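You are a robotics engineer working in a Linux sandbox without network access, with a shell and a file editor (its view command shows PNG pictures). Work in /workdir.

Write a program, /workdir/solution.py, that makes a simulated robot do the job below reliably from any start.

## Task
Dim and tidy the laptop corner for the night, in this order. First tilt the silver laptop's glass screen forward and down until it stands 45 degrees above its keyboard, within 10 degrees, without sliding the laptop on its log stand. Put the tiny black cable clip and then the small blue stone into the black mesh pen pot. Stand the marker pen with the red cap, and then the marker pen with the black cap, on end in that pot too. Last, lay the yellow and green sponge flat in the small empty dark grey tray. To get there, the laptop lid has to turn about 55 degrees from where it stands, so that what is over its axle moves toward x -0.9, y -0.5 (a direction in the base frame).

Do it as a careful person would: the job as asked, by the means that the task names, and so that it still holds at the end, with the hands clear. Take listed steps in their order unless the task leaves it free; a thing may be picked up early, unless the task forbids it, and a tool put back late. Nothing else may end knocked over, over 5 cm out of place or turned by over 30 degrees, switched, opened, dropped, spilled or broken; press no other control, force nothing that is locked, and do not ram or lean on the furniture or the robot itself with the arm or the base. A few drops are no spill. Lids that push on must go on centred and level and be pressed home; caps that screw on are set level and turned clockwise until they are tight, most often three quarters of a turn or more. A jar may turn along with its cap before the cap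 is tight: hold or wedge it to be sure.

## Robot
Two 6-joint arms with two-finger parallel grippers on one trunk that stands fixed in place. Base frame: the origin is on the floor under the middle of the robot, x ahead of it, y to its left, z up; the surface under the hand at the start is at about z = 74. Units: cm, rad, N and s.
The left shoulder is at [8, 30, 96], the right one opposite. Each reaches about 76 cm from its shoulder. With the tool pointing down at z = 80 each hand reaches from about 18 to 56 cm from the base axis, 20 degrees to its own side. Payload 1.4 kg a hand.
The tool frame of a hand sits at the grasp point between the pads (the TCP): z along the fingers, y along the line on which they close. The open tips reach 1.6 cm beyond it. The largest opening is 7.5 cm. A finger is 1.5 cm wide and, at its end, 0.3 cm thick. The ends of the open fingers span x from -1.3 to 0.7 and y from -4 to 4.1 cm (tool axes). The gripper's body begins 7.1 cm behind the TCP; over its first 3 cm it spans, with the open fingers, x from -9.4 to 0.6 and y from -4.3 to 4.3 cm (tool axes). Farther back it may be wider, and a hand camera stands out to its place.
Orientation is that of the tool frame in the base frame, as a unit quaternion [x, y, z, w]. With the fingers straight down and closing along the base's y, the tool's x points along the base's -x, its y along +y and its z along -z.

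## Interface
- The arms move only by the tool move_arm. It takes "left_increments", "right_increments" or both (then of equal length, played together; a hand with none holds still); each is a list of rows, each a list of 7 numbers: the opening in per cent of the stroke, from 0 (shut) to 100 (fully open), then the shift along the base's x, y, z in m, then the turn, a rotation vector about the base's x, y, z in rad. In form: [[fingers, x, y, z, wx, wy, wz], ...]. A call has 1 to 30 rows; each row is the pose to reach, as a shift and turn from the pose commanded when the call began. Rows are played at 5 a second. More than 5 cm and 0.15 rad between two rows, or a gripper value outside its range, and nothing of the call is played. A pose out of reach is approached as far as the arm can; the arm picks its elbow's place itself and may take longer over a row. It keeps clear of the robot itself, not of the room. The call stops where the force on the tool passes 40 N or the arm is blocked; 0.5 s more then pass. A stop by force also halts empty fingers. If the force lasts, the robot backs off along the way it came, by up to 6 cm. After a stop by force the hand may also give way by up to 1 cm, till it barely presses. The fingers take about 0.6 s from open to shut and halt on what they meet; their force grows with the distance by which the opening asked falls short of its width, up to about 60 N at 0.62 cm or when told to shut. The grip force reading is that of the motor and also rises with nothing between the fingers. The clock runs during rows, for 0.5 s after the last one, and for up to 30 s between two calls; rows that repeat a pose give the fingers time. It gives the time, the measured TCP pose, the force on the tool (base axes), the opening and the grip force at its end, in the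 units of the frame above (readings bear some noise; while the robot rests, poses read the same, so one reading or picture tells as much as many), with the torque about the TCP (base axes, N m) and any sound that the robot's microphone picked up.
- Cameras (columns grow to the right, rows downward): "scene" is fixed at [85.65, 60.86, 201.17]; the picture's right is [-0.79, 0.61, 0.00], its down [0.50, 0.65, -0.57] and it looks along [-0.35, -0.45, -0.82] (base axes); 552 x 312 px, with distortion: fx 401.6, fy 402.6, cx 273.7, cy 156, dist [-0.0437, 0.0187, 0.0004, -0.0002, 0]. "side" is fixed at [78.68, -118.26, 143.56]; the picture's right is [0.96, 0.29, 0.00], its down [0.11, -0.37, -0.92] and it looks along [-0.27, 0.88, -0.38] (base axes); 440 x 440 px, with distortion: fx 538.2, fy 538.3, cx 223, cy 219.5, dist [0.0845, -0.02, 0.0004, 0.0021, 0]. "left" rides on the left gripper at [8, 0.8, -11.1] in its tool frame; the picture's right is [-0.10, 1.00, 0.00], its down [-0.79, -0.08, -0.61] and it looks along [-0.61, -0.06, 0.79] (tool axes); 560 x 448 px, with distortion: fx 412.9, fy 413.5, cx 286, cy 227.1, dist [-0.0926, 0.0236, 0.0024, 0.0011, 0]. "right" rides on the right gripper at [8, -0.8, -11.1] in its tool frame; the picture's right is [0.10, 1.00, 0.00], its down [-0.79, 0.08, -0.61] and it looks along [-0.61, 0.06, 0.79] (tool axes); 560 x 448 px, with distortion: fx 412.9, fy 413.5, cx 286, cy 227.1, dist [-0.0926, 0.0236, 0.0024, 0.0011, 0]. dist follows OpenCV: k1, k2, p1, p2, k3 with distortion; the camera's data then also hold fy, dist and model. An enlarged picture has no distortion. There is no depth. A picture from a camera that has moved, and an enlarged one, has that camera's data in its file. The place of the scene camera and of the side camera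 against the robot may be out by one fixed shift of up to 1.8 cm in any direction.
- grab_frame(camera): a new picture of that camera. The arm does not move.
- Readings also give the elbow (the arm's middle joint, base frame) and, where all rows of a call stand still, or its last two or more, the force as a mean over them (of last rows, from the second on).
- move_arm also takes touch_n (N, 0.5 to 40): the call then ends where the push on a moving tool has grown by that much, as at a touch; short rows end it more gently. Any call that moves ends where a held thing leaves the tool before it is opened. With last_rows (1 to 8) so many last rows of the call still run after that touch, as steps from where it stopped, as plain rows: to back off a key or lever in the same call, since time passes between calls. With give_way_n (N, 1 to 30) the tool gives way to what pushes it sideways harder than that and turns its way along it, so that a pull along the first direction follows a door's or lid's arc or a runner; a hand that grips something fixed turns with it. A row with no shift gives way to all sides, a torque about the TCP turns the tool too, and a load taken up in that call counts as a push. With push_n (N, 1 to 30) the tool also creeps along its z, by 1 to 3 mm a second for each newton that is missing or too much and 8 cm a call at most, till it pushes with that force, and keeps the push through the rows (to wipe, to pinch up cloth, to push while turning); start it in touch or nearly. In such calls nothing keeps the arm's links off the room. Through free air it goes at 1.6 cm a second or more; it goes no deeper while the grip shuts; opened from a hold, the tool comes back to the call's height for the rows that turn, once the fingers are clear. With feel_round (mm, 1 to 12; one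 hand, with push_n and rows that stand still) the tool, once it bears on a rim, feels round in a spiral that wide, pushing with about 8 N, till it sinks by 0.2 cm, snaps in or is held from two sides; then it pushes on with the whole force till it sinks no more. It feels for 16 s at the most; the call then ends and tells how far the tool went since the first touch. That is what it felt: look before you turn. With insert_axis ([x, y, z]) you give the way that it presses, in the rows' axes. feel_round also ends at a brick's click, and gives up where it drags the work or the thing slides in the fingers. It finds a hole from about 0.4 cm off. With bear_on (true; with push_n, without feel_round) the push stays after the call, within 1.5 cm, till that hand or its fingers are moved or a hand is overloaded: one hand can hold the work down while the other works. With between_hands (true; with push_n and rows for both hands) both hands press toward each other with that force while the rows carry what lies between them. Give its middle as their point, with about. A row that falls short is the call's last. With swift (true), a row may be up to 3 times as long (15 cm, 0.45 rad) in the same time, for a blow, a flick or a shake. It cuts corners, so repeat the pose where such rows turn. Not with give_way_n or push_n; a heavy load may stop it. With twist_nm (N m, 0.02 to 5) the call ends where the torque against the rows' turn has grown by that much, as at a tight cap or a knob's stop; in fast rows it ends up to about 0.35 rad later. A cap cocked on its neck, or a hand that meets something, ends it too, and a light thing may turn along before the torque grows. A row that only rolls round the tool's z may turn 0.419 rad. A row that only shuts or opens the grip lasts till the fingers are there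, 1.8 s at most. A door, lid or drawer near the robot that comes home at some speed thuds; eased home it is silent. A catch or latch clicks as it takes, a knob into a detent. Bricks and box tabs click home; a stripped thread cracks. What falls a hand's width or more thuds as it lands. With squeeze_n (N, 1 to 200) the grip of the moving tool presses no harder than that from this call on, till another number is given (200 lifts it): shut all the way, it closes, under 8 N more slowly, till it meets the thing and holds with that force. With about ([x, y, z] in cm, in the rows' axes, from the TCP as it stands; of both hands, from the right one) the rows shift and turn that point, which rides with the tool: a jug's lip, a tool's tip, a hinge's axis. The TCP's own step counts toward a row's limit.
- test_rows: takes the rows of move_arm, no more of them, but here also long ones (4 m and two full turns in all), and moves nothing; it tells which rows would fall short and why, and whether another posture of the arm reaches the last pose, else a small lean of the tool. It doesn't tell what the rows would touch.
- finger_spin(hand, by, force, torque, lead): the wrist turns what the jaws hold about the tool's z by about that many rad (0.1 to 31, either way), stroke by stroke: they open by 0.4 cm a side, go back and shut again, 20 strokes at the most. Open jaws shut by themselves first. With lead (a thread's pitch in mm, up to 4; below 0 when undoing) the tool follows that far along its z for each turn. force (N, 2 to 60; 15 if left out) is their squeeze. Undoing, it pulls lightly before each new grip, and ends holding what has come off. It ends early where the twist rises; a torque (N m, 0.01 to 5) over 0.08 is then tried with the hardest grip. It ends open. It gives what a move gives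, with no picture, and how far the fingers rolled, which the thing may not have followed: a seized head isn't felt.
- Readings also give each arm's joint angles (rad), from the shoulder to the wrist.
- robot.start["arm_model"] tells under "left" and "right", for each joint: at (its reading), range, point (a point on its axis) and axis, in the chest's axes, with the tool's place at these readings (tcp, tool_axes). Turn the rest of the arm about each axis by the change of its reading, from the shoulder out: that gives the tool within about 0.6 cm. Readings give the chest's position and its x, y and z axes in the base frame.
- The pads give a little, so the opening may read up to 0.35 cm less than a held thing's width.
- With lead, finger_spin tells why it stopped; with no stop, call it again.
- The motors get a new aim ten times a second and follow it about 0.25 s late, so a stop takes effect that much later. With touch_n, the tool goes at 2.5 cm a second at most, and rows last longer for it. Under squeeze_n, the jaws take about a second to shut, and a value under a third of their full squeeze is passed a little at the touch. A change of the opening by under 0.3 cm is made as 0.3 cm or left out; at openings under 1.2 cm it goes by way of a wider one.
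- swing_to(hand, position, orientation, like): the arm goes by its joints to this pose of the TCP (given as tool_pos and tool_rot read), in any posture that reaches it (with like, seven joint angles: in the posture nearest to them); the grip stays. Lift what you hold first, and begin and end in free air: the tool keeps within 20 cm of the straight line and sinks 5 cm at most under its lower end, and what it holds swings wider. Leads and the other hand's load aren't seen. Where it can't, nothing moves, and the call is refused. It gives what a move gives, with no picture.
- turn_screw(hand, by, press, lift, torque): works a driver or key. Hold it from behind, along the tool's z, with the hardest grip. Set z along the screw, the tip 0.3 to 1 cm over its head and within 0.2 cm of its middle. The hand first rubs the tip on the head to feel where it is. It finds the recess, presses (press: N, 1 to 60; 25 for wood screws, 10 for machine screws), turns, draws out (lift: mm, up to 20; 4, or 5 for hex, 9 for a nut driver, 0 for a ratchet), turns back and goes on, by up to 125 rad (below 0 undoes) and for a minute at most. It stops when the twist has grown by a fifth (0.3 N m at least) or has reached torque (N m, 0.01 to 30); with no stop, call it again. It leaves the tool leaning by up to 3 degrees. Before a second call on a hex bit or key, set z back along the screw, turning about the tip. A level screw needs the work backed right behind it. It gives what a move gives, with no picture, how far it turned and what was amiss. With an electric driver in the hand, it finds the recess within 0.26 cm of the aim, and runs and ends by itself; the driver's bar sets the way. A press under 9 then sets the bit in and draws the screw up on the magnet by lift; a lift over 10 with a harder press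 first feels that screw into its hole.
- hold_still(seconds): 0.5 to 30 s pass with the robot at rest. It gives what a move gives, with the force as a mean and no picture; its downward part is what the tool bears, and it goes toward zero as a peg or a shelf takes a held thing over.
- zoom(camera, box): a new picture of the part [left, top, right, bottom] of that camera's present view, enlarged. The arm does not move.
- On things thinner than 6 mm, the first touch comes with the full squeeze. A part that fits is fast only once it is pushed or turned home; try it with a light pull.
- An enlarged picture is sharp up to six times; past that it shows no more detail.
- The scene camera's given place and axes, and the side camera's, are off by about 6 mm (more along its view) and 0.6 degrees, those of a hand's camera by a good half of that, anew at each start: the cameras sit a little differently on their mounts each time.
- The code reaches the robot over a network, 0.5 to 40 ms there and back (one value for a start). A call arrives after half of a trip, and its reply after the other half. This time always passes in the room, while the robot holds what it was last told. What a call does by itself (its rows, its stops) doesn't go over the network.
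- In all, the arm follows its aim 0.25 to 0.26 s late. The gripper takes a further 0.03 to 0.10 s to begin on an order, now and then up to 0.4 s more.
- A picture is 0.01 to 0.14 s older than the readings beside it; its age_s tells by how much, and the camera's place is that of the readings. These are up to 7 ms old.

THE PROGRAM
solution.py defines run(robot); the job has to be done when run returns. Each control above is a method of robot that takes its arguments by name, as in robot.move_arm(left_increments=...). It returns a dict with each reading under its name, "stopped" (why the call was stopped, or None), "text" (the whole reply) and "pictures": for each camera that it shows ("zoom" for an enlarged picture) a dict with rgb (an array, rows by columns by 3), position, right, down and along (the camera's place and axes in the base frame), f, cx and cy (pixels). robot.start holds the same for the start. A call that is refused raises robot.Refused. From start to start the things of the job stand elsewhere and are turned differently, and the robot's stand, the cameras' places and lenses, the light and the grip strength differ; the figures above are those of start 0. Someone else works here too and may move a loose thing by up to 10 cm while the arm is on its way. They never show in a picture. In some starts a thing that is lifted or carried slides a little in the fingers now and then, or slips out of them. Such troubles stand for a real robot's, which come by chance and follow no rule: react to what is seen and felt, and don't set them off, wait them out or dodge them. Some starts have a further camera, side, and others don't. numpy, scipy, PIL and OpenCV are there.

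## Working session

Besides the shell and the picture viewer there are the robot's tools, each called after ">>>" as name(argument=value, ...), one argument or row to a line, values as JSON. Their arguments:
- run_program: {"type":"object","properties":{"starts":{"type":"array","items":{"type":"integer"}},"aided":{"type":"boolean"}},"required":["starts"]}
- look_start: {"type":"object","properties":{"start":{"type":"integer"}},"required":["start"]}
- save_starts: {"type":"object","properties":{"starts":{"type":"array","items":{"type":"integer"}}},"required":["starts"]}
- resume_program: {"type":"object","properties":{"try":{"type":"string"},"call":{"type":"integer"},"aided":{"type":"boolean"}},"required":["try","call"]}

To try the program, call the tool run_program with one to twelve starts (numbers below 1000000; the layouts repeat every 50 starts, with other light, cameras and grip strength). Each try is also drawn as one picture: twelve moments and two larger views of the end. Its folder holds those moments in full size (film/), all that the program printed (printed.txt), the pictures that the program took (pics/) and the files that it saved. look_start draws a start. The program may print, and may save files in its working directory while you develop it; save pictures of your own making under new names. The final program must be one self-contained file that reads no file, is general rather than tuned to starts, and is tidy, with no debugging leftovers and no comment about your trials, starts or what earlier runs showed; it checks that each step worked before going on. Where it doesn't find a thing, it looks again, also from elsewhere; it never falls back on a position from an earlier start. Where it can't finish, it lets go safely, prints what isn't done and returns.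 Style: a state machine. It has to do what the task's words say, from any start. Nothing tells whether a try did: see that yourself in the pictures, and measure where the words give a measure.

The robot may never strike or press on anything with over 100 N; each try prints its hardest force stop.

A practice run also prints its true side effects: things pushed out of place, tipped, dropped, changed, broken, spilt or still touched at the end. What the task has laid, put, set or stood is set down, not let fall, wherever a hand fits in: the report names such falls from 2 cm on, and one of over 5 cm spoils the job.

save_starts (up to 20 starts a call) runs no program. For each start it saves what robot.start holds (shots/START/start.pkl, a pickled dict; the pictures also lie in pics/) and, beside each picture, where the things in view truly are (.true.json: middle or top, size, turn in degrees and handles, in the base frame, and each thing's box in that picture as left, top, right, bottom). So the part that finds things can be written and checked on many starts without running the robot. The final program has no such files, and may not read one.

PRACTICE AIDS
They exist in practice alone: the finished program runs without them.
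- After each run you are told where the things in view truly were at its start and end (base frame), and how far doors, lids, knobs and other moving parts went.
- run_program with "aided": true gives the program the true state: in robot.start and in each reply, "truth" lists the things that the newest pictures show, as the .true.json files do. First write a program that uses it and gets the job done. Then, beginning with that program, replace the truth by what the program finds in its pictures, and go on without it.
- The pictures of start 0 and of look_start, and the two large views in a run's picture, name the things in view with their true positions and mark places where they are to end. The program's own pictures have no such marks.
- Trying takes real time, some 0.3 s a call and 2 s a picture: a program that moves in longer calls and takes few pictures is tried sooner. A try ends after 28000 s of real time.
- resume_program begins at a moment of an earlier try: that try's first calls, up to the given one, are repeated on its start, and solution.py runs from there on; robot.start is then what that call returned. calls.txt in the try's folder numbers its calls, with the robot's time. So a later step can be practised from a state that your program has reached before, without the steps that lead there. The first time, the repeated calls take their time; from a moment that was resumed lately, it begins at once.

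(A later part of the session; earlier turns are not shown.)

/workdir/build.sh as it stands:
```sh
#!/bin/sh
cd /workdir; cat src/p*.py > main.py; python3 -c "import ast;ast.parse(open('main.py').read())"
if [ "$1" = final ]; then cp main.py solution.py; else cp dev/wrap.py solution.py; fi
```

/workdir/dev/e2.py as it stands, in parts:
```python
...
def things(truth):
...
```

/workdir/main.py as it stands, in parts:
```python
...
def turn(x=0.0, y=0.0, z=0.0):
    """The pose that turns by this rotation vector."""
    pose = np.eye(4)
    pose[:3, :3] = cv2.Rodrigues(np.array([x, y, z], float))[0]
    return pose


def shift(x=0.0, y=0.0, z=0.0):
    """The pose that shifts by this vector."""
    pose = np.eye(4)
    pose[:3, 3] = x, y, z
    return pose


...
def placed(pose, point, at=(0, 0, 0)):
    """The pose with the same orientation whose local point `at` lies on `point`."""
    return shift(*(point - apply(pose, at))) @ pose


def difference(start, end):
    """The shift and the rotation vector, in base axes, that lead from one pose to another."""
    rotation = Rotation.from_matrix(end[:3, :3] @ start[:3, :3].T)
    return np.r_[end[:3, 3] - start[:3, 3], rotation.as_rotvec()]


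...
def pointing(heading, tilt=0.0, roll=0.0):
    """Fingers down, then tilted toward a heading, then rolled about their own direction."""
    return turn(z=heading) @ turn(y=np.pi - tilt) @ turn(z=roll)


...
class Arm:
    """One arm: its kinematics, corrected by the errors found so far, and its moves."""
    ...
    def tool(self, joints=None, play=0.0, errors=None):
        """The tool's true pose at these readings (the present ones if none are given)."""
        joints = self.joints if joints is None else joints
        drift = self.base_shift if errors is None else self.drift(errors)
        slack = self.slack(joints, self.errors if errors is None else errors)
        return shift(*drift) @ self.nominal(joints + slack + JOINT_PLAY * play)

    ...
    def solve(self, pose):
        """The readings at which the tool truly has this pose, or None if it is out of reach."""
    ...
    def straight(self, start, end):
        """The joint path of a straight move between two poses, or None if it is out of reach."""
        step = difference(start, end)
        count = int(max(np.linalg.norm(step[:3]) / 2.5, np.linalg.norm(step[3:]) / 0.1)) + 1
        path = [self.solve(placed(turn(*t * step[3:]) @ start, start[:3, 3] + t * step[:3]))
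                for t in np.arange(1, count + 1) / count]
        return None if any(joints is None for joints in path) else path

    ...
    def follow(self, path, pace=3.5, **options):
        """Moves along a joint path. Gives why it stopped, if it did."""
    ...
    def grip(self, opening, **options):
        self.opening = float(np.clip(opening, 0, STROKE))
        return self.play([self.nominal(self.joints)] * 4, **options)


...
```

```bash
cd /workdir && cat dev/lib.py dev/vis.py; ls runs shots | head -70; python3 -c "
import json;print(json.dumps(json.load(open('shots/0/pics/000_scene.true.json')))[:6000])"
```

```text
import numpy as np, cv2, pickle
from scipy.spatial.transform import Rotation as Rot
SH={'left':np.array([6.,30,96]),'right':np.array([6.,-30,96])}
L1,L2,L3,LT,OFF,BEND=26.4,25.22,7.39,16.65,4.36,0.2402
LO=np.array([-2.58,-1.53,0.035,-1.535,-1.535,-2.06]);HI=np.array([2.58,2.05,3.05,1.535,1.535,2.06])
def rx(a): return Rot.from_rotvec([a,0,0]).as_matrix()
def ry(a): return Rot.from_rotvec([0,a,0]).as_matrix()
def rz(a): return Rot.from_rotvec([0,0,a]).as_matrix()
def fk(side,q):
    A=rz(q[0]); p=SH[side]+A@np.array([2,0,0.])
    p=p+A@ry(q[1])@[0,0,L1]+A@ry(q[1]+q[2]-BEND)@[0,0,L2]
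    B=A@ry(q[1]+q[2]+q[3]); p=p+B@[0,0,L3]
    R=B@rx(q[4])@rz(q[5])
    return p+R@[OFF,0,LT],R
def ik(side,p,R):
    w=p-R@[OFF,0,LT]-SH[side]
    a=np.arctan2(w[1],w[0]); M=rz(-a)@R
    yaw=-np.arcsin(np.clip(M[1,2],-1,1)); pitch=np.arctan2(M[0,2],M[2,2])%(2*np.pi); roll=np.arctan2(M[1,0],M[1,1])
    h=np.hypot(w[0],w[1])-2-L3*np.sin(pitch); v=w[2]-L3*np.cos(pitch)
    c=(h*h+v*v-L1*L1-L2*L2)/(2*L1*L2)
    if c>1: return None
    e=np.arccos(c); s=np.arctan2(h,v)-np.arctan2(L2*np.sin(e),L1+L2*np.cos(e))
    q=np.array([a,s,e+BEND,pitch-s-e-BEND,yaw,roll])
    return q if np.all(q>LO) and np.all(q<HI) else None
def joints(side,r):
    j=r[side+'_joint angles']; s=1 if side=='right' else -1
    return np.array([s*j[0],j[1],j[3],j[4],s*(j[5]-np.pi/2),s*j[6]])
def orient(yaw,tilt,roll=0):
    return rz(yaw)@ry(np.pi-tilt)@rz(roll)
class Hand:
    def __init__(s,robot,side):
        s.robot,s.side=robot,side; s.take(robot.start); s.open=100
    def take(s,r):
        s.r=r; s.p=np.array(r[s.side+'_tool_pos']); s.R=Rot.from_quat(r[s.side+'_tool_rot']).as_matrix()
        s.q=joints(s.side,r); s.F=np.array(r[s.side+'_ft_force']); s.w=r[s.side+'_width']
    def play(s,poses,**k):
        for i in range(0,len(poses),30):
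            if i==0: p0,R0=s.p,s.R
            else: p0,R0=poses[i-1]
            rows=[[s.open,*((p-p0)/100),*Rot.from_matrix(R@R0.T).as_rotvec()] for p,R in poses[i:i+30]]
            s.take(s.robot.move_arm(**{s.side+'_increments':[[float(x) for x in r] for r in rows]},**k))
            if s.r['stopped']: print('stopped',s.r['stopped']); break
        return s.r
    def line(s,p,R=None,step=3,**k):
        R=s.R if R is None else R; p=np.array(p,float)
        w=Rot.from_matrix(R@s.R.T).as_rotvec()
        n=int(max(np.linalg.norm(p-s.p)/step,np.linalg.norm(w)/0.11))+1
        return s.play([(s.p+(p-s.p)*t,Rot.from_rotvec(w*t).as_matrix()@s.R) for t in np.arange(1,n+1)/n],**k)
    def go(s,p,R):
        q=ik(s.side,np.array(p,float),R); q0=ik(s.side,s.p,s.R)
        if q0 is None: q0=s.q
        assert q is not None,'no ik'
        pts=[fk(s.side,q0+(q-q0)*t) for t in np.linspace(0,1,21)]
        d=max(max(np.linalg.norm(a[0]-b[0])/3.5,Rot.from_matrix(a[1]@b[1].T).magnitude()/0.12) for a,b in zip(pts,pts[1:]))*20
        n=int(d)+1
        return s.play([fk(s.side,q0+(q-q0)*t) for t in np.arange(1,n+1)/n])
    def grip(s,o,**k):
        s.open=o; return s.play([(s.p,s.R)]*3,**k)
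def camR(p): return np.array([p['right'],p['down'],p['along']])
def proj(p,P):
    c=(np.atleast_2d(P)-p['position'])@camR(p).T
    K=np.array([[p['f'],0,p['cx']],[0,p.get('fy',p['f']),p['cy']],[0,0,1]])
    return cv2.projectPoints(c,np.zeros(3),np.zeros(3),K,np.array(p.get('dist',np.zeros(5)),float))[0][:,0]
def zoom_at(robot,cam,P,half):
    p=robot.start['pictures'][cam]; u=proj(p,P)[0]; h=half*p['f']/np.linalg.norm(P-p['position'])
    H,W=p['rgb'].shape[:2]
    return robot.zoom(camera=cam,box=[int(max(u[0]-h,0)),int(max(u[1]-h,0)),int(min(u[0]+h,W)),int(min(u[1]+h,H))])['pictures']['zoom']
from lib import *
from scipy.optimize import least_squares
DESK=74.0
def slab(lx,ly,r,z0,z1,x=0.,n=4):
    pts=[]
    for k,(sx,sy) in enumerate(((1,1),(-1,1),(-1,-1),(1,-1))):
        a=(k+np.linspace(0,1,n))*np.pi/2
        pts+=[np.c_[x+sx*(lx/2-r)+r*np.cos(a),sy*(ly/2-r)+r*np.sin(a)]]
    p=np.vstack(pts)
    return np.vstack([np.c_[p,np.full(len(p),z)] for z in (z0,z1)])
def rod(x0,x1,r,z):
    a=np.linspace(0,2*np.pi,16,endpoint=False)
    return np.vstack([np.c_[np.full(16,x),r*np.cos(a),z+r*np.sin(a)] for x in (x0,x1)])
def hidden_mask(pic,width,margin=14):
    K=np.array([[pic['f'],0,pic['cx']],[0,pic['fy'],pic['cy']],[0,0,1]])
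    m=np.zeros(pic['rgb'].shape[:2],np.uint8)
    prof=[(1.6,-.75,.3),(.5,-1.7,.6),(-1.5,-3.4,1.0),(-3.5,-5.5,1.6),(-5.4,-9.7,2.5),(-7,-9.7,2.5)]
    pieces=[]
    for s in (-1,1):
        for a,b in zip(prof,prof[1:]):
            pieces.append([[x,s*(width/2+t),z] for z,x0,th in (a,b) for x in (x0,.7) for t in (0,th)])
    pieces.append([[x,y,z] for x in(-9.7,.7) for y in (-6,6) for z in (-5.9,-8)])
    for P in pieces:
        c=(np.array(P)-[8,-.8,-11.1])@CAM.T
        u=c[:,:2]/c[:,2:]*[K[0,0],K[1,1]]+K[:2,2]
        cv2.fillConvexPoly(m,cv2.convexHull(u.round().astype(np.int32)),1)
    return cv2.dilate(m,cv2.getStructuringElement(cv2.MORPH_ELLIPSE,(2*margin+1,)*2))>0
CAM=Rot.from_matrix(np.array([[0.0995,0.995,0.0],[-0.787,0.0787,-0.612],[-0.609,0.0609,0.791]])).as_matrix()
class View:
    def __init__(s,pic,r):
        s.K=np.array([[pic['f'],0,pic['cx']],[0,pic['fy'],pic['cy']],[0,0,1]])
        rgb=cv2.undistort(pic['rgb'],s.K,pic['dist']); s.rgb=rgb
        s.hidden=hidden_mask(pic,r['right_width']); s.hidden[:3]=s.hidden[-3:]=s.hidden[:,:3]=s.hidden[:,-3:]=True
        im=cv2.GaussianBlur(rgb.astype(np.float32),(0,0),1.0)
        px=im[~s.hidden][::7]; v=px.mean(1)
        s.tone=im/np.median(px[v>0.8*np.percentile(v,80)],0)
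        s.R,s.p=camR(pic),pic['position']; s.q=joints('right',r); s.r=r
    def project(s,P,R=None,p=None):
        c=(P-(s.p if p is None else p))@(s.R if R is None else R).T
        return c[:,:2]/np.maximum(c[:,2:],1)*[s.K[0,0],s.K[1,1]]+s.K[:2,2]
    def edges(s,P,reach,R=None,p=None,gap=6):
        uv=s.project(P,R,p)
        i=cv2.convexHull(uv.astype(np.float32),returnPoints=False)[:,0]; j=np.roll(i,-1)
        d=uv[j]-uv[i]; L=np.linalg.norm(d,axis=1)+1e-9; cum=np.r_[0,np.cumsum(L)]
        n=int(np.clip(cum[-1]/gap,12,40)); t=(np.arange(n)+.5)*cum[-1]/n; k=np.searchsorted(cum,t)-1; f=((t-cum[k])/L[k])[:,None]
        W=np.zeros((n,len(P))); W[np.arange(n),i[k]]=1-f[:,0]; W[np.arange(n),j[k]]+=f[:,0]
        u=s.project(W@P,R,p); T=d[k]/L[k,None]; N=np.c_[T[:,1],-T[:,0]]
        o=np.arange(-reach-3,reach+3.1,.5)
        g=(u[:,None,None]+o[None,:,None,None]*N[:,None,None]+np.arange(-2,3)[None,None,:,None]*T[:,None,None]).reshape(n,-1,2).astype(np.float32)
        prof=cv2.remap(s.tone[...,2].copy(),g[...,0],g[...,1],cv2.INTER_LINEAR).reshape(n,len(o),5).mean(2)
        hid=cv2.remap(s.hidden.astype(np.uint8),g[...,0],g[...,1],cv2.INTER_NEAREST,borderValue=1).reshape(n,len(o),5).any(2)
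        lo,hi=prof[:,:-8],prof[:,8:]; oo=o[4:-4]
        step=(hi-lo)*(lo<.55)*~(hid[:,:-8]|hid[:,8:])
        b=np.argmax(step*(1-.5*(oo/(reach+1))**2),1); ar=np.arange(n)
        ok=(step[ar,b]>.13)&(b>0)&(b<len(oo)-1)&~hid[:,len(o)//2]
        bb=np.clip(b,1,len(oo)-2); y0,y1,y2=step[ar,bb-1],step[ar,bb],step[ar,bb+1]
        off=oo[bb]+.5*np.clip(.5*(y0-y2)/np.minimum(y0-2*y1+y2,-1e-6),-1,1)
        return W[ok],N[ok],(u+off[:,None]*N)[ok]
runs:
002_start1
004_start0
005_start7
006_start16
006_start38
006_start5
007_start7
008_start0

shots:
0
1
10
11
12
13
14
15
16
17
18
19
2
20
21
22
23
24
25
26
27
28
29
3
30
31
32
33
34
35
36
37
38
39
4
5
6
7
8
9
{"time_s": 0.0, "things": [{"name": "laptop lid", "centre": [59.0, 22.9, 95.8], "handles": [[60.7, 23.9, 106.6]], "moves": "turns", "axis": [-0.5, 0.87, 0.0], "pivot": [57.3, 22.0, 84.7], "now": 100.1, "shut_open": [0.0, 125.0], "box": [208, 194, 331, 259]}, {"name": "cable clip", "centre": [33.7, -32.7, 75.1], "size": [2.2, 1.6, 2.3], "yaw": 128.0, "tilt": 0, "foot_top_z": [74.0, 76.3], "box": [236, 110, 242, 116]}, {"name": "pen pot", "centre": [57.4, -14.1, 78.9], "size": [8.0, 8.0, 9.8], "yaw": 97.0, "tilt": 0, "foot_top_z": [74.0, 83.8], "box": [199, 152, 226, 186]}, {"name": "blue stone", "centre": [41.6, -8.6, 75.2], "size": [3.4, 2.8, 2.4], "yaw": 84.0, "tilt": 0, "foot_top_z": [74.0, 76.4], "box": [254, 158, 261, 163]}, {"name": "marker pen", "centre": [46.5, -32.9, 74.9], "size": [13.5, 2.0, 1.8], "yaw": -79.0, "tilt": 0, "foot_top_z": [74.0, 75.8], "box": [199, 119, 225, 139]}, {"name": "pen pot", "top": [57.4, -14.1, 74.4], "size": [5.5, 5.5], "yaw": 97.0}, {"name": "marker pen", "centre": [48.6, -14.6, 74.9], "size": [13.5, 2.0, 1.8], "yaw": 90.0, "tilt": 0, "foot_top_z": [74.0, 75.8], "box": [222, 149, 246,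 175]}, {"name": "sponge", "centre": [33.1, -13.3, 75.6], "corners": [[37.2, -9.8, 74.3], [31.4, -8.2, 74.3], [29.0, -16.8, 76.9], [34.8, -18.4, 74.3]], "top_z": 77.2, "box": [256, 129, 280, 156]}, {"name": "parts tray", "top": [55.6, -32.6, 74.3], "size": [12.0, 7.6], "yaw": -84.0}, {"name": "laptop control key", "centre": [39.7, 27.0, 84.2], "handles": [[39.7, 27.0, 84.3]], "moves": "slides", "axis": [0.0, 0.0, -1.0], "now": -0.0, "shut_open": [0.0, 0.2]}, {"name": "laptop caps key", "centre": [43.5, 29.2, 84.2], "handles": [[43.5, 29.2, 84.3]], "moves": "slides", "axis": [0.0, 0.0, -1.0], "now": -0.0, "shut_open": [0.0, 0.2]}, {"name": "laptop shift key", "centre": [42.1, 27.1, 84.2], "handles": [[42.1, 27.1, 84.3]], "moves": "slides", "axis": [0.0, 0.0, -1.0], "now": -0.0, "shut_open": [0.0, 0.2]}, {"name": "laptop function key", "centre": [40.8, 25.1, 84.2], "handles": [[40.8, 25.1, 84.3]], "moves": "slides", "axis": [0.0, 0.0, -1.0], "now": -0.0, "shut_open": [0.0, 0.2]}, {"name": "laptop tab key", "centre": [45.3, 30.2, 84.2], "handles": [[45.3, 30.2, 84.3]], "moves": "slides", "axis": [0.0, 0.0, -1.0], "now": -0.0, "shut_open": [0.0, 0.2]}, {"name": "laptop a key", "centre": [44.6, 27.3, 84.2], "handles": [[44.6, 27.3, 84.3]], "moves": "slides", "axis": [0.0, 0.0, -1.0], "now": -0.0, "shut_open": [0.0, 0.2]}, {"name": "laptop q key", "centre": [46.4, 28.3, 84.2], "handles": [[46.4, 28.3, 84.3]], "moves": "slides", "axis": [0.0, 0.0, -1.0], "now": -0.0, "shut_open": [0.0, 0.2]}]}
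```

View /workdir/start0/pics/000_scene.png

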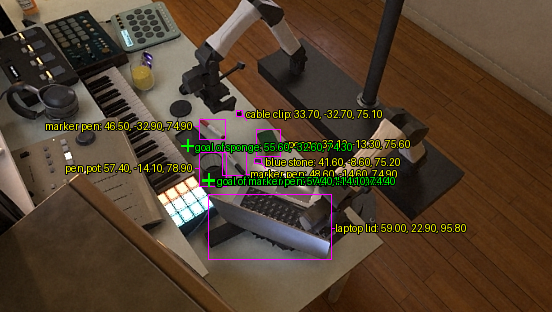

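```bash
cd /workdir && ./build.sh && cat > solution.py <<'E'
import sys,pickle; sys.path[:0]=['/workdir','/workdir/dev']
from main import *
from e2 import things
np.set_printoptions(precision=2,suppress=True,linewidth=170)
LOG=[]
def run(robot):
    A=Arm(robot,'right'); T=things(robot.start['truth']); print(T)
    get=lambda n,i=0:[t for t in T if t[0]==n][i]
    def snap(tag):
        r=robot.grab_frame(camera='right'); LOG.append(dict(tag=tag,pic=r['pictures']['right'],r={k:v for k,v in r.items() if k!='pictures'})); pickle.dump(LOG,open('log.pkl','wb'))
        return r
    def truth(n,i=0):
        r=robot.grab_frame(camera='scene'); t=[t for t in r['truth'] if t['name']==n and 'centre' in t]
        return [(x['centre'],x.get('tilt'),x.get('yaw')) for x in t]
    def go(P,**k):
        q=A.solve(P); assert q is not None,P
        return A.follow([q],**k)
    def line(P,n=1,**k):
        for _ in range(n):
            s=A.follow(A.straight(A.tool(),P),**k)
            if s: break
        print('  at',A.tool()[:3,3],'err',difference(A.tool(),P)[:3],'F',A.force,'w',A.width,s); return s
    def gpose(c,axis_yaw,tilt):
        # closing direction horizontal, perpendicular to axis_yaw; tilt toward axis_yaw
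        return placed(pointing(axis_yaw,tilt),np.array(c))
    def wrap(a): return (a+np.pi/2)%np.pi-np.pi/2
    pot=np.r_[get('pen pot')[1],83.8]
    for name,z,deep in (('cable clip',74.3,False),('blue stone',74.6,True)):
        _,c,yaw=get(name); b=np.arctan2(c[1]+30,c[0]-6)
        P=placed(pointing(b,0,0)@turn(z=-wrap(yaw-b)),np.r_[c,z],(0,0,1.6))
        line(shift(z=8)@A.tool()) if A.tool()[2,3]<92 else 0
        A.opening=5; go(shift(z=6)@P); line(shift(z=6)@P,2); snap('pre '+name); line(P,2,pace=1.5); snap('at '+name)
        A.grip(0,squeeze_n=15); print('width',A.width); snap('grip'); line(shift(z=18)@P); snap('lift'); print(truth(name))
        b=np.arctan2(pot[1]+30,pot[0]-6); Q=placed(pointing(b,.42),pot+[0,0,3],(0,0,1.6))
        go(shift(z=2)@Q); line(Q,2); snap('over')
        if deep:
            line(shift(z=-9)@Q,pace=1,touch_n=4); snap('deep')
        print(truth(name),truth('pen pot'))
        A.grip(A.width+.8); snap('released'); print(truth(name)); line(shift(z=4)@Q); snap('after')
    # red marker: foot toward tool +x
    for i in (0,-1):
        _,c,yaw=get('marker pen',i); d=np.array([np.cos(yaw),np.sin(yaw),0]); b=np.arctan2(c[1]+30,c[0]-6)
        if np.cos(yaw-b)<0 and 0: d=-d
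        opts=[(s,placed(pointing(np.arctan2(s*d[1],s*d[0]),0),np.r_[c,74.3]+s*d*3,(0,0,1.6))) for s in (1,-1)]
        s,P=[(s,P) for s,P in opts if A.solve(P) is not None and A.solve(shift(z=8)@P) is not None][0]
        A.opening=5; go(shift(z=14)@P); line(shift(z=6)@P,2); snap('pre m'); line(P,2,pace=1.5); snap('at m')
        A.grip(0,squeeze_n=30); print('width',A.width); snap('grip'); line(shift(z=20)@P); snap('lift'); print(truth('marker pen'))
        b=np.arctan2(pot[1]+30,pot[0]-6); foot=np.array([9.7,0,1.0])
        Q=placed(pointing(b,1.4),pot+[0,0,3],foot); go(Q); line(Q,2); snap('over m'); print(truth('marker pen'))
        line(shift(z=-9)@Q,pace=1.5,touch_n=5); snap('in'); print(truth('marker pen'))
        line(shift(z=-12)@Q,pace=1,touch_n=4); snap('in2'); print(truth('marker pen'))
        A.grip(4); snap('rel'); line(shift(z=8)@A.tool()); snap('after'); print(truth('marker pen'),truth('pen pot'))
E
```

```text
(no output)
```

>>> run_program(
  starts=[0],
  aided=true,
)

```text
start 0: the program ran to its end; ended at 100 s after 106 calls; force stops 0; side effects: none; picture: runs/009_start0/film.png
truly, at the start (base frame, cm): laptop lid middle [59.0, 22.9, 95.8], turned to 100.1 degrees (shut 0.0, open 125.0); cable clip middle [33.7, -32.7, 75.1], turned 128.0 degrees; pen pot middle [57.4, -14.1, 78.9], turned 97.0 degrees; blue stone middle [41.6, -8.6, 75.2], turned 84.0 degrees; marker pen middle [46.5, -32.9, 74.9], turned -79.0 degrees; pen pot top [57.4, -14.1, 74.4], turned 97.0 degrees; marker pen middle [48.6, -14.6, 74.9], turned 90.0 degrees; sponge middle [33.1, -13.3, 75.6]; parts tray top [55.6, -32.6, 74.3], turned -84.0 degrees; laptop control key middle [39.7, 27.0, 84.2], slid to -0.0 (shut 0.0, open 0.2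); laptop caps key middle [43.5, 29.2, 84.2], slid to -0.0 (shut 0.0, open 0.2); laptop shift key middle [42.1, 27.1, 84.2], slid to -0.0 (shut 0.0, open 0.2); laptop function key middle [40.8, 25.1, 84.2], slid to -0.0 (shut 0.0, open 0.2); laptop tab key middle [45.3, 30.2, 84.2], slid to -0.0 (shut 0.0, open 0.2); laptop a key middle [44.6, 27.3, 84.2], slid to -0.0 (shut 0.0, open 0.2); laptop q key middle [46.4, 28.3, 84.2], slid to -0.0 (shut 0.0, open 0.2)
truly, at the end (base frame, cm): laptop lid middle [58.9, 22.6, 95.8], turned to 100.4 degrees (shut 0.0, open 125.0); cable clip middle [58.6, -17.8, 75.2], turned 159.0 degrees; pen pot middle [59.4, -17.5, 78.9], turned 83.0 degrees; blue stone middle [41.6, -8.6, 75.2], turned 84.0 degrees; marker pen middle [59.0, -18.3, 80.5], turned -170.0 degrees; pen pot top [59.4, -17.5, 74.4], turned 83.0 degrees; marker pen middle [48.6, -14.6, 74.9], turned 89.0 degrees; sponge middle [33.1, -13.3, 75.6]; parts tray top [55.6, -32.6, 74.3], turned -84.0 degrees; laptop control key middle [39.9, 28.4, 84.2], slid to -0.0 (shut 0.0, open 0.2); laptop shift key middle [42.4, 28.3, 84.2], slid to -0.0 (shut 0.0, open 0.2); laptop function key middle [40.9, 26.4, 84.2], slid to -0.0 (shut 0.0, open 0.2); laptop caps key middle [43.9, 30.2, 84.2], slid to -0.0 (shut 0.0, open 0.2); laptop a key middle [44.8, 28.2, 84.2], slid to -0.0 (shut 0.0, open 0.2); laptop alt key middle [41.8, 24.4, 84.2], slid to -0.0 (shut 0.0, open 0.2); laptop tab key middle [45.8, 31.1, 84.2], slid to -0.0 (shut 0.0, open 0.2)
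truly, parts that move: laptop lid turns from 0 (shut) to 125 (open) degrees: 100.1 at the start, 100.1 to 100.4 on the way, 100.4 at the end; laptop control key slides from 0 (shut) to 2 (open) mm: -0 at the start, -0 to -0 on the way, -0 at the end; laptop caps key slides from 0 (shut) to 2 (open) mm: -0 at the start, -0 to -0 on the way, -0 at the end; laptop shift key slides from 0 (shut) to 2 (open) mm: -0 at the start, -0 to -0 on the way, -0 at the end; laptop function key slides from 0 (shut) to 2 (open) mm: -0 at the start, -0 to -0 on the way, -0 at the end; laptop tab key slides from 0 (shut) to 2 (open) mm: -0 at the start, -0 to -0 on the way, -0 at the end; laptop a key slides from 0 (shut) to 2 (open) mm: -0 at the start, -0 to -0 on the way, -0 at the end; laptop q key slides from 0 (shut) to 2 (open) mm: -0 at the start, -0 to -0 on the way, -0 at the end
0.02 -0.1 ] F [ 1.6 -1.4  0.8] w 5.04 None
  at [ 46.78 -35.74  75.69] err [ 0.29 -0.11  0.21] F [-3.5  1.3  1.7] w 5.04 None
width 1.94
  at [ 46.83 -35.65  94.81] err [ 0.24 -0.19  1.09] F [-5.   1.5 -2.7] w 1.94 None
[([45.9, -32.9, 94.0], 17, -75.0), ([48.6, -14.6, 74.9], 0, 90.0)]
  at [ 58.   -13.87  96.51] err [ 0.03 -0.04  0.02] F [ 2.1  0.8 -2.1] w 1.94 None
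[([58.5, -14.1, 93.5], 84, 58.0), ([48.6, -14.6, 74.9], 0, 90.0)]
  at [ 57.89 -13.83  90.07] err [ 0.15 -0.08 -2.54] F [ 0.6 -0.2 -0.5] w 1.94 stopped in row 7 (right hand): the force on the tool changed by as much as was asked; the commanded pose now lies on the row's line, as far along as the tool got
[([58.5, -14.1, 87.0], 84, 60.0), ([48.6, -14.6, 74.9], 0, 90.0)]
  at [ 57.88 -13.82  89.91] err [ 0.16 -0.08 -5.38] F [0.  0.7 0.1] w 1.94 stopped in row 2 (right hand): the force on the tool changed by as much as was asked; the commanded pose now lies on the row's line, as far along as the tool got
[([58.5, -14.1, 86.9], 84, 60.0), ([48.6, -14.6, 74.9], 0, 90.0)]
  at [ 57.78 -13.86  97.16] err [0.16 0.05 0.93] F [-0.4 -0.4 -4.2] w 4.03 None
[([56.3, -13.6, 80.9], 112, -166.0), ([48.6, -14.6, 74.9], 0, 90.0)] [([57.7, -13.3, 78.9], 0, 98.0)]
  at [ 48.53 -11.66  81.51] err [0.07 0.06 0.39] F [1.1 0.3 1. ] w 5.04 None
  at [ 48.83 -11.18  78.57] err [-0.23 -0.42 -2.67] F [-1.  -4.7 18.9] w 5.04 None
width 0.0
  at [ 47.38 -11.15  78.23] err [ 1.22 -0.45 17.67] F [-2.  -4.  20.9] w 0.0 None
[([56.3, -13.6, 80.9], 112, -166.0), ([48.6, -14.6, 74.9], 0, 90.0)]
  at [ 57.95 -13.72  96.49] err [ 0.08 -0.18  0.04] F [ 4.4  1.3 -0.5] w 0.0 None
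[([59.0, -18.3, 80.5], 121, -170.0), ([48.6, -14.6, 74.9], 18, 89.0)]
  at [ 57.77 -13.9   89.65] err [ 0.26 -0.   -2.12] F [ 2.1  0.5 -1.4] w 0.0 stopped in row 8 (right hand): the force on the tool changed by as much as was asked; the commanded pose now lies on the row's line, as far along as the tool got
[([59.0, -18.3, 80.5], 121, -170.0), ([48.6, -14.6, 74.9], 18, 89.0)]
  at [ 57.8  -13.95  89.56] err [ 0.23  0.05 -5.03] F [ 0.7 -0.3 -1.3] w 0.0 stopped in row 2 (right hand): the force on the tool changed by as much as was asked; the commanded pose now lies on the row's line, as far along as the tool got
[([59.0, -18.3, 80.5], 121, -170.0), ([48.6, -14.6, 74.9], 18, 89.0)]
  at [ 57.65 -14.11  96.79] err [0.15 0.16 0.71] F [-0.3 -0.5 -2.6] w 4.0 None
[([59.0, -18.3, 80.5], 121, -170.0), ([48.6, -14.6, 74.9], 18, 89.0)] [([59.4, -17.5, 78.9], 0, 83.0)]
```

```bash
cd /workdir && head -30 runs/009_start0/printed.txt | cut -c1-220; python3 -c "
import pickle,cv2,numpy as np
L=pickle.load(open('runs/009_start0/log.pkl','rb'))
ims=[]
for o in L[:24]:
    im=cv2.resize(o['pic']['rgb'][:,:,::-1],(280,224)); cv2.putText(im,o['tag'],(5,215),0,.5,(0,255,255)); ims.append(im)
cv2.imwrite('view/a.png',np.vstack([np.hstack(ims[i:i+6]) for i in range(0,24,6)]))"
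```

```text
[('cable clip', array([ 33.7, -32.7]), np.float64(2.234021442552742)), ('pen pot', array([ 57.4, -14.1]), np.float64(1.6929693744344996)), ('blue stone', array([41.6, -8.6]), np.float64(1.4660765716752369)), ('marker pen
  at [ 39.47 -30.08  95.68] err [ 0.27 -0.    0.76] F [-2.6  0.2 -3.7] w 7.5 None
  at [ 33.87 -32.76  82.02] err [-0.17  0.06 -0.12] F [3.3 0.  0.3] w 4.99 None
  at [ 33.61 -32.78  75.9 ] err [0.09 0.08 0.  ] F [-0.8 -1.2  2.1] w 4.99 None
width 1.56
  at [ 33.47 -32.66  93.22] err [ 0.23 -0.04  0.68] F [-0.7 -0.5 -2.9] w 1.56 None
[([33.4, -32.6, 92.8], 1, 131.0)]
  at [ 56.85 -14.29  88.24] err [-0.07 -0.    0.02] F [-5.7 -1.7 -1.4] w 1.56 None
[([57.1, -14.3, 87.7], 24, -160.0)] [([57.4, -14.1, 78.9], 0, 97.0)]
[([56.7, -14.8, 75.2], 90, 174.0)]
  at [ 56.47 -14.41  91.17] err [0.31 0.11 1.09] F [-4.  -0.4 -2.2] w 2.38 None
  at [ 56.47 -14.41  91.17] err [0. 0. 8.] F [-4.  -0.4 -2.2] w 2.38 None
  at [41.56 -8.6  82.17] err [ 0.04 -0.    0.03] F [ 4.4  4.  -0.7] w 4.97 None
  at [43.88 -9.04 79.55] err [-2.28  0.44 -3.35] F [-5.7 -8.7 25.2] w 4.95 None
width 2.99
  at [36.92 -7.86 86.81] err [ 4.68 -0.74  7.39] F [ 7.2  5.5 -0.4] w 0.0 None
[([41.6, -8.6, 75.2], 0, 84.0)]
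  at [ 56.94 -14.38  87.99] err [-0.16  0.09  0.27] F [-11.4  -3.2  -1.7] w 0.0 None
  at [ 56.97 -14.34  87.87] err [-0.19  0.04 -8.61] F [ 2.2  1.4 -0.6] w 0.0 stopped in row 2 (right hand): the force on the tool changed by as much as was asked; the commanded pose now lies on the row's line, as far alo
[([41.6, -8.6, 75.2], 0, 84.0)] [([57.4, -14.1, 78.9], 0, 97.0)]
[([41.6, -8.6, 75.2], 0, 84.0)]
  at [ 57.01 -14.21  92.58] err [-0.24 -0.08 -0.32] F [2.3 0.7 0.8] w 0.79 None
  at [ 47.16 -35.83  82.  ] err [-0.08 -0.02 -0.1 ] F [ 1.6 -1.4  0.8] w 5.04 None
  at [ 46.78 -35.74  75.69] err [ 0.29 -0.11  0.21] F [-3.5  1.3  1.7] w 5.04 None
width 1.94
  at [ 46.83 -35.65  94.81] err [ 0.24 -0.19  1.09] F [-5.   1.5 -2.7] w 1.94 None
[([45.9, -32.9, 94.0], 17, -75.0), ([48.6, -14.6, 74.9], 0, 90.0)]
  at [ 58.   -13.87  96.51] err [ 0.03 -0.04  0.02] F [ 2.1  0.8 -2.1] w 1.94 None
[([58.5, -14.1, 93.5], 84, 58.0), ([48.6, -14.6, 74.9], 0, 90.0)]
  at [ 57.89 -13.83  90.07] err [ 0.15 -0.08 -2.54] F [ 0.6 -0.2 -0.5] w 1.94 stopped in row 7 (right hand): the force on the tool changed by as much as was asked; the commanded pose now lies on the row's line, as far al
```

View /workdir/view/a.png

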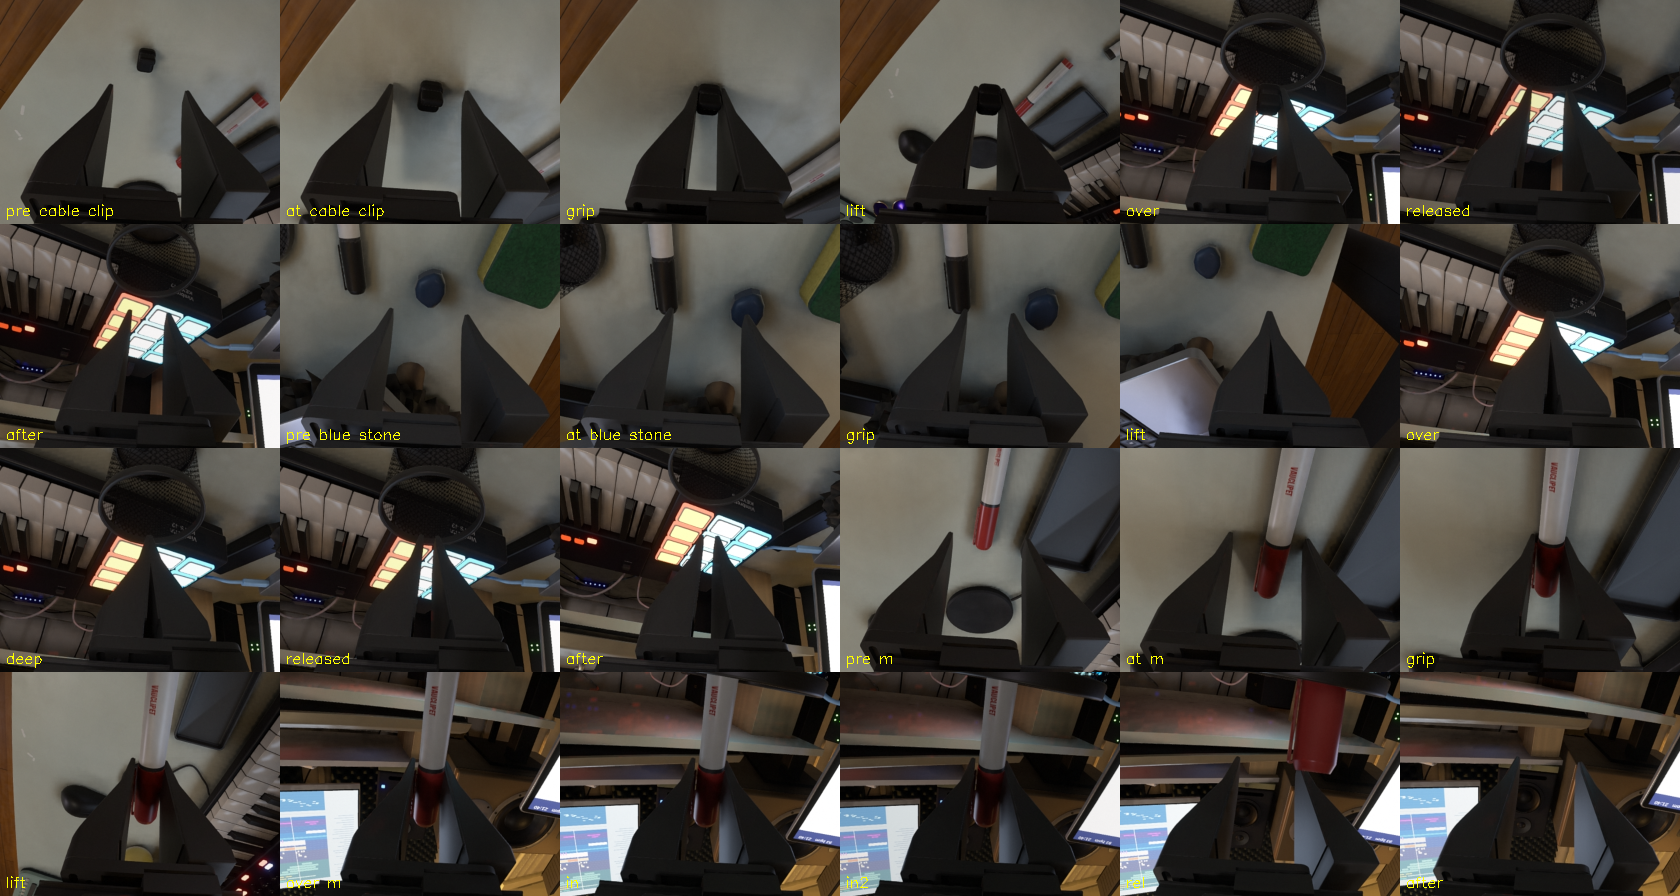

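View /workdir/runs/009_start0/film.png

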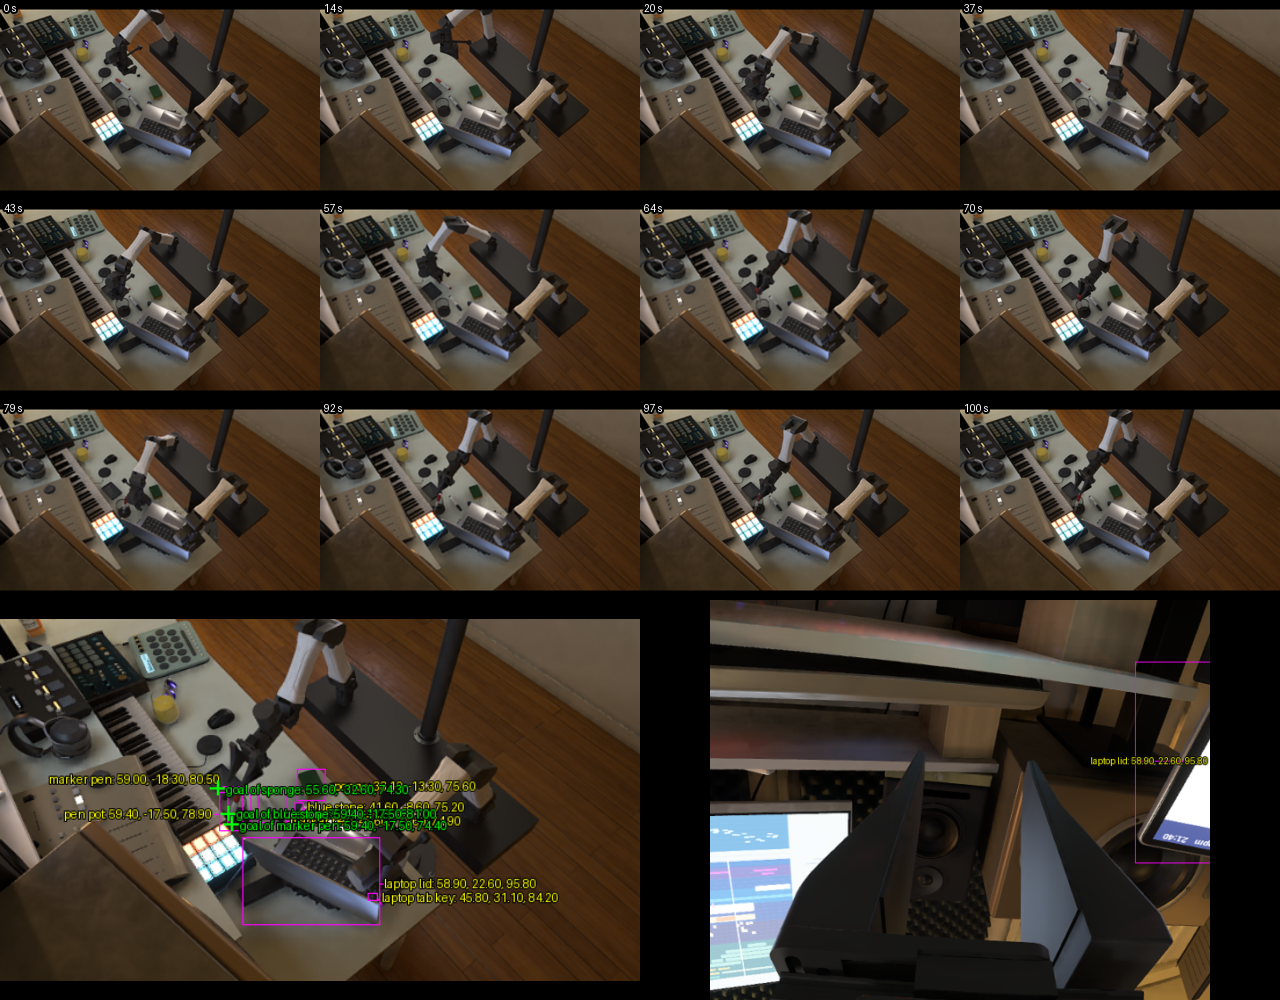

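```bash
cd /workdir
cat > solution.py <<'E'
import sys,pickle; sys.path[:0]=['/workdir','/workdir/dev']
from main import *
from e2 import things
np.set_printoptions(precision=2,suppress=True,linewidth=170)
LOG=[]
def run(robot):
    A=Arm(robot,'right'); T=things(robot.start['truth'])
    get=lambda n,i=0:[t for t in T if t[0]==n][i]
    def snap(tag):
        r=robot.grab_frame(camera='right'); LOG.append(dict(tag=tag,pic=r['pictures']['right'],r={k:v for k,v in r.items() if k!='pictures'})); pickle.dump(LOG,open('log.pkl','wb'))
        t=[t for t in r['truth'] if t['name']=='marker pen' and 'centre' in t]
        print(tag,r['time'],[(x['centre'],x.get('tilt')) for x in t][:1],A.tool()[:3,3],A.width,r['right_finger_force'])
    def go(P,**k):
        q=A.solve(P); assert q is not None,P
        return A.follow([q],**k)
    def line(P,n=1,**k):
        for _ in range(n):
            s=A.follow(A.straight(A.tool(),P),**k)
            if s: print(s); break
    _,c,yaw=get('marker pen',0); d=np.array([np.cos(yaw),np.sin(yaw),0])
    P=placed(pointing(np.arctan2(d[1],d[0]),0),np.r_[c,74.0]+d*4.5,(0,0,1.6))
    line(shift(z=8)@A.tool())
    A.opening=5; go(shift(z=14)@P); line(shift(z=6)@P,2); line(P,3,pace=1.5); snap('at')
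    A.grip(0,squeeze_n=200); snap('grip'); line(shift(z=3)@P); snap('lift3'); line(shift(z=16)@P); snap('lift'); robot.hold_still(seconds=3); snap('wait')
    for s in (30,15,8,5,3,2,1):
        A.grip(0,squeeze_n=s); snap(f'sq{s}'); robot.hold_still(seconds=3); snap(f'sq{s}+3s')
E
```

```text
(no output)
```

>>> run_program(
  starts=[0,50],
  aided=true,
)

```text
start 0: the program crashed; ended at 10 s after 8 calls; force stops 0; side effects: none; picture: runs/010_start0/film.png
truly, at the start (base frame, cm): laptop lid middle [59.0, 22.9, 95.8], turned to 100.1 degrees (shut 0.0, open 125.0); cable clip middle [33.7, -32.7, 75.1], turned 128.0 degrees; pen pot middle [57.4, -14.1, 78.9], turned 97.0 degrees; blue stone middle [41.6, -8.6, 75.2], turned 84.0 degrees; marker pen middle [46.5, -32.9, 74.9], turned -79.0 degrees; pen pot top [57.4, -14.1, 74.4], turned 97.0 degrees; marker pen middle [48.6, -14.6, 74.9], turned 90.0 degrees; sponge middle [33.1, -13.3, 75.6]; parts tray top [55.6, -32.6, 74.3], turned -84.0 degrees; laptop control key middle [39.7, 27.0, 84.2], slid to -0.0 (shut 0.0, open 0.2); laptop caps key middle [43.5, 29.2, 84.2], slid to -0.0 (shut 0.0, open 0.2); laptop shift key middle [42.1, 27.1, 84.2], slid to -0.0 (shut 0.0, open 0.2); laptop function key middle [40.8, 25.1, 84.2], slid to -0.0 (shut 0.0, open 0.2); laptop tab key middle [45.3, 30.2, 84.2], slid to -0.0 (shut 0.0, open 0.2); laptop a key middle [44.6, 27.3, 84.2], slid to -0.0 (shut 0.0, open 0.2); laptop q key middle [46.4, 28.3, 84.2], slid to -0.0 (shut 0.0, open 0.2)
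truly, at the end (base frame, cm): laptop lid middle [59.0, 22.9, 95.8], turned to 100.1 degrees (shut 0.0, open 125.0); cable clip middle [33.7, -32.7, 75.1], turned 128.0 degrees; pen pot middle [57.4, -14.1, 78.9], turned 97.0 degrees; blue stone middle [41.6, -8.6, 75.2], turned 84.0 degrees; marker pen middle [46.5, -32.9, 74.9], turned -79.0 degrees; pen pot top [57.4, -14.1, 74.4], turned 97.0 degrees; marker pen middle [48.6, -14.6, 74.9], turned 90.0 degrees; sponge middle [33.1, -13.3, 75.6]; parts tray top [55.6, -32.6, 74.3], turned -84.0 degrees; laptop control key middle [39.7, 27.0, 84.2], slid to -0.0 (shut 0.0, open 0.2); laptop caps key middle [43.5, 29.2, 84.2], slid to -0.0 (shut 0.0, open 0.2); laptop shift key middle [42.1, 27.1, 84.2], slid to -0.0 (shut 0.0, open 0.2); laptop function key middle [40.8, 25.1, 84.2], slid to -0.0 (shut 0.0, open 0.2); laptop tab key middle [45.3, 30.2, 84.2], slid to -0.0 (shut 0.0, open 0.2); laptop a key middle [44.6, 27.3, 84.2], slid to -0.0 (shut 0.0, open 0.2); laptop q key middle [46.4, 28.3, 84.2], slid to -0.0 (shut 0.0, open 0.2)
truly, parts that move: laptop lid turns from 0 (shut) to 125 (open) degrees: 100.1 at the start, 100.1 to 100.1 on the way, 100.1 at the end; laptop control key slides from 0 (shut) to 2 (open) mm: -0 at the start, -0 to -0 on the way, -0 at the end; laptop caps key slides from 0 (shut) to 2 (open) mm: -0 at the start, -0 to -0 on the way, -0 at the end; laptop shift key slides from 0 (shut) to 2 (open) mm: -0 at the start, -0 to -0 on the way, -0 at the end; laptop function key slides from 0 (shut) to 2 (open) mm: -0 at the start, -0 to -0 on the way, -0 at the end; laptop tab key slides from 0 (shut) to 2 (open) mm: -0 at the start, -0 to -0 on the way, -0 at the end; laptop a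 key slides from 0 (shut) to 2 (open) mm: -0 at the start, -0 to -0 on the way, -0 at the end; laptop q key slides from 0 (shut) to 2 (open) mm: -0 at the start, -0 to -0 on the way, -0 at the end
Traceback (most recent call last):
  File "solution.py", line 23, in run
    A.opening=5; go(shift(z=14)@P); line(shift(z=6)@P,2); line(P,3,pace=1.5); snap('at')
                                                                              ~~~~^^^^^^
  File "solution.py", line 12, in snap
    print(tag,r['time'],[(x['centre'],x.get('tilt')) for x in t][:1],A.tool()[:3,3],A.width,r['right_finger_force'])
              ~^^^^^^^^
KeyError: 'time'

start 50: the program crashed; ended at 10 s after 8 calls; force stops 0; side effects: none; picture: runs/010_start50/film.png
truly, at the start (base frame, cm): laptop lid middle [59.0, 22.9, 95.8], turned to 100.1 degrees (shut 0.0, open 125.0); cable clip middle [33.7, -32.7, 75.1], turned 128.0 degrees; pen pot middle [57.4, -14.1, 78.9], turned 97.0 degrees; blue stone middle [41.6, -8.6, 75.2], turned 84.0 degrees; marker pen middle [46.5, -32.9, 74.9], turned -79.0 degrees; pen pot top [57.4, -14.1, 74.4], turned 97.0 degrees; marker pen middle [48.6, -14.6, 74.9], turned 90.0 degrees; sponge middle [33.1, -13.3, 75.6]; parts tray top [55.6, -32.6, 74.3], turned -84.0 degrees; laptop control key middle [39.7, 27.0, 84.2], slid to -0.0 (shut 0.0, open 0.2); laptop shift key middle [42.1, 27.1, 84.2], slid to -0.0 (shut 0.0, open 0.2); laptop caps key middle [43.5, 29.2, 84.2], slid to -0.0 (shut 0.0, open 0.2); laptop function key middle [40.8, 25.1, 84.2], slid to -0.0 (shut 0.0, open 0.2); laptop a key middle [44.6, 27.3, 84.2], slid to -0.0 (shut 0.0, open 0.2); laptop tab key middle [45.3, 30.2, 84.2], slid to -0.0 (shut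 0.0, open 0.2); laptop z key middle [43.8, 24.3, 84.2], slid to -0.0 (shut 0.0, open 0.2)
truly, at the end (base frame, cm): laptop lid middle [59.0, 22.9, 95.8], turned to 100.1 degrees (shut 0.0, open 125.0); cable clip middle [33.7, -32.7, 75.1], turned 128.0 degrees; pen pot middle [57.4, -14.1, 78.9], turned 97.0 degrees; blue stone middle [41.6, -8.6, 75.2], turned 84.0 degrees; marker pen middle [46.5, -32.9, 74.9], turned -79.0 degrees; pen pot top [57.4, -14.1, 74.4], turned 97.0 degrees; marker pen middle [48.6, -14.6, 74.9], turned 90.0 degrees; sponge middle [33.1, -13.3, 75.6]; parts tray top [55.6, -32.6, 74.3], turned -84.0 degrees; laptop control key middle [39.7, 27.0, 84.2], slid to -0.0 (shut 0.0, open 0.2); laptop shift key middle [42.1, 27.1, 84.2], slid to -0.0 (shut 0.0, open 0.2); laptop caps key middle [43.5, 29.2, 84.2], slid to -0.0 (shut 0.0, open 0.2); laptop function key middle [40.8, 25.1, 84.2], slid to -0.0 (shut 0.0, open 0.2); laptop a key middle [44.6, 27.3, 84.2], slid to -0.0 (shut 0.0, open 0.2); laptop tab key middle [45.3, 30.2, 84.2], slid to -0.0 (shut 0.0, open 0.2); laptop z key middle [43.8, 24.3, 84.2], slid to -0.0 (shut 0.0, open 0.2)
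truly, parts that move: laptop lid turns from 0 (shut) to 125 (open) degrees: 100.1 at the start, 100.1 to 100.1 on the way, 100.1 at the end; laptop control key slides from 0 (shut) to 2 (open) mm: -0 at the start, -0 to -0 on the way, -0 at the end; laptop shift key slides from 0 (shut) to 2 (open) mm: -0 at the start, -0 to -0 on the way, -0 at the end; laptop caps key slides from 0 (shut) to 2 (open) mm: -0 at the start, -0 to -0 on the way, -0 at the end; laptop function key slides from 0 (shut) to 2 (open) mm: -0 at the start, -0 to -0 on the way, -0 at the end; laptop a key slides from 0 (shut) to 2 (open) mm: -0 at the start, -0 to -0 on the way, -0 at the end; laptop tab key slides from 0 (shut) to 2 (open) mm: -0 at the start, -0 to -0 on the way, -0 at the end; laptop z key slides from 0 (shut) to 2 (open) mm: -0 at the start, -0 to -0 on the way, -0 at the end
Traceback (most recent call last):
  File "solution.py", line 23, in run
    A.opening=5; go(shift(z=14)@P); line(shift(z=6)@P,2); line(P,3,pace=1.5); snap('at')
                                                                              ~~~~^^^^^^
  File "solution.py", line 12, in snap
    print(tag,r['time'],[(x['centre'],x.get('tilt')) for x in t][:1],A.tool()[:3,3],A.width,r['right_finger_force'])
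              ~^^^^^^^^
KeyError: 'time'
```

```bash
cd /workdir && sed -i "s/print(tag,r\['time'\],/print(tag,/; s/,r\['right_finger_force'\])/)/" solution.py && python3 -c "
import pickle
L=pickle.load(open('runs/009_start0/log.pkl','rb')); print(L[0]['r'].keys(), L[0]['pic'].keys(), L[0]['r']['text'][:300])"
```

```text
dict_keys(['stopped', 'text', 'taken', 'truth']) dict_keys(['position', 'right', 'down', 'along', 'f', 'cx', 'cy', 'fy', 'dist', 'model', 'age_s', 'rgb']) taken
```

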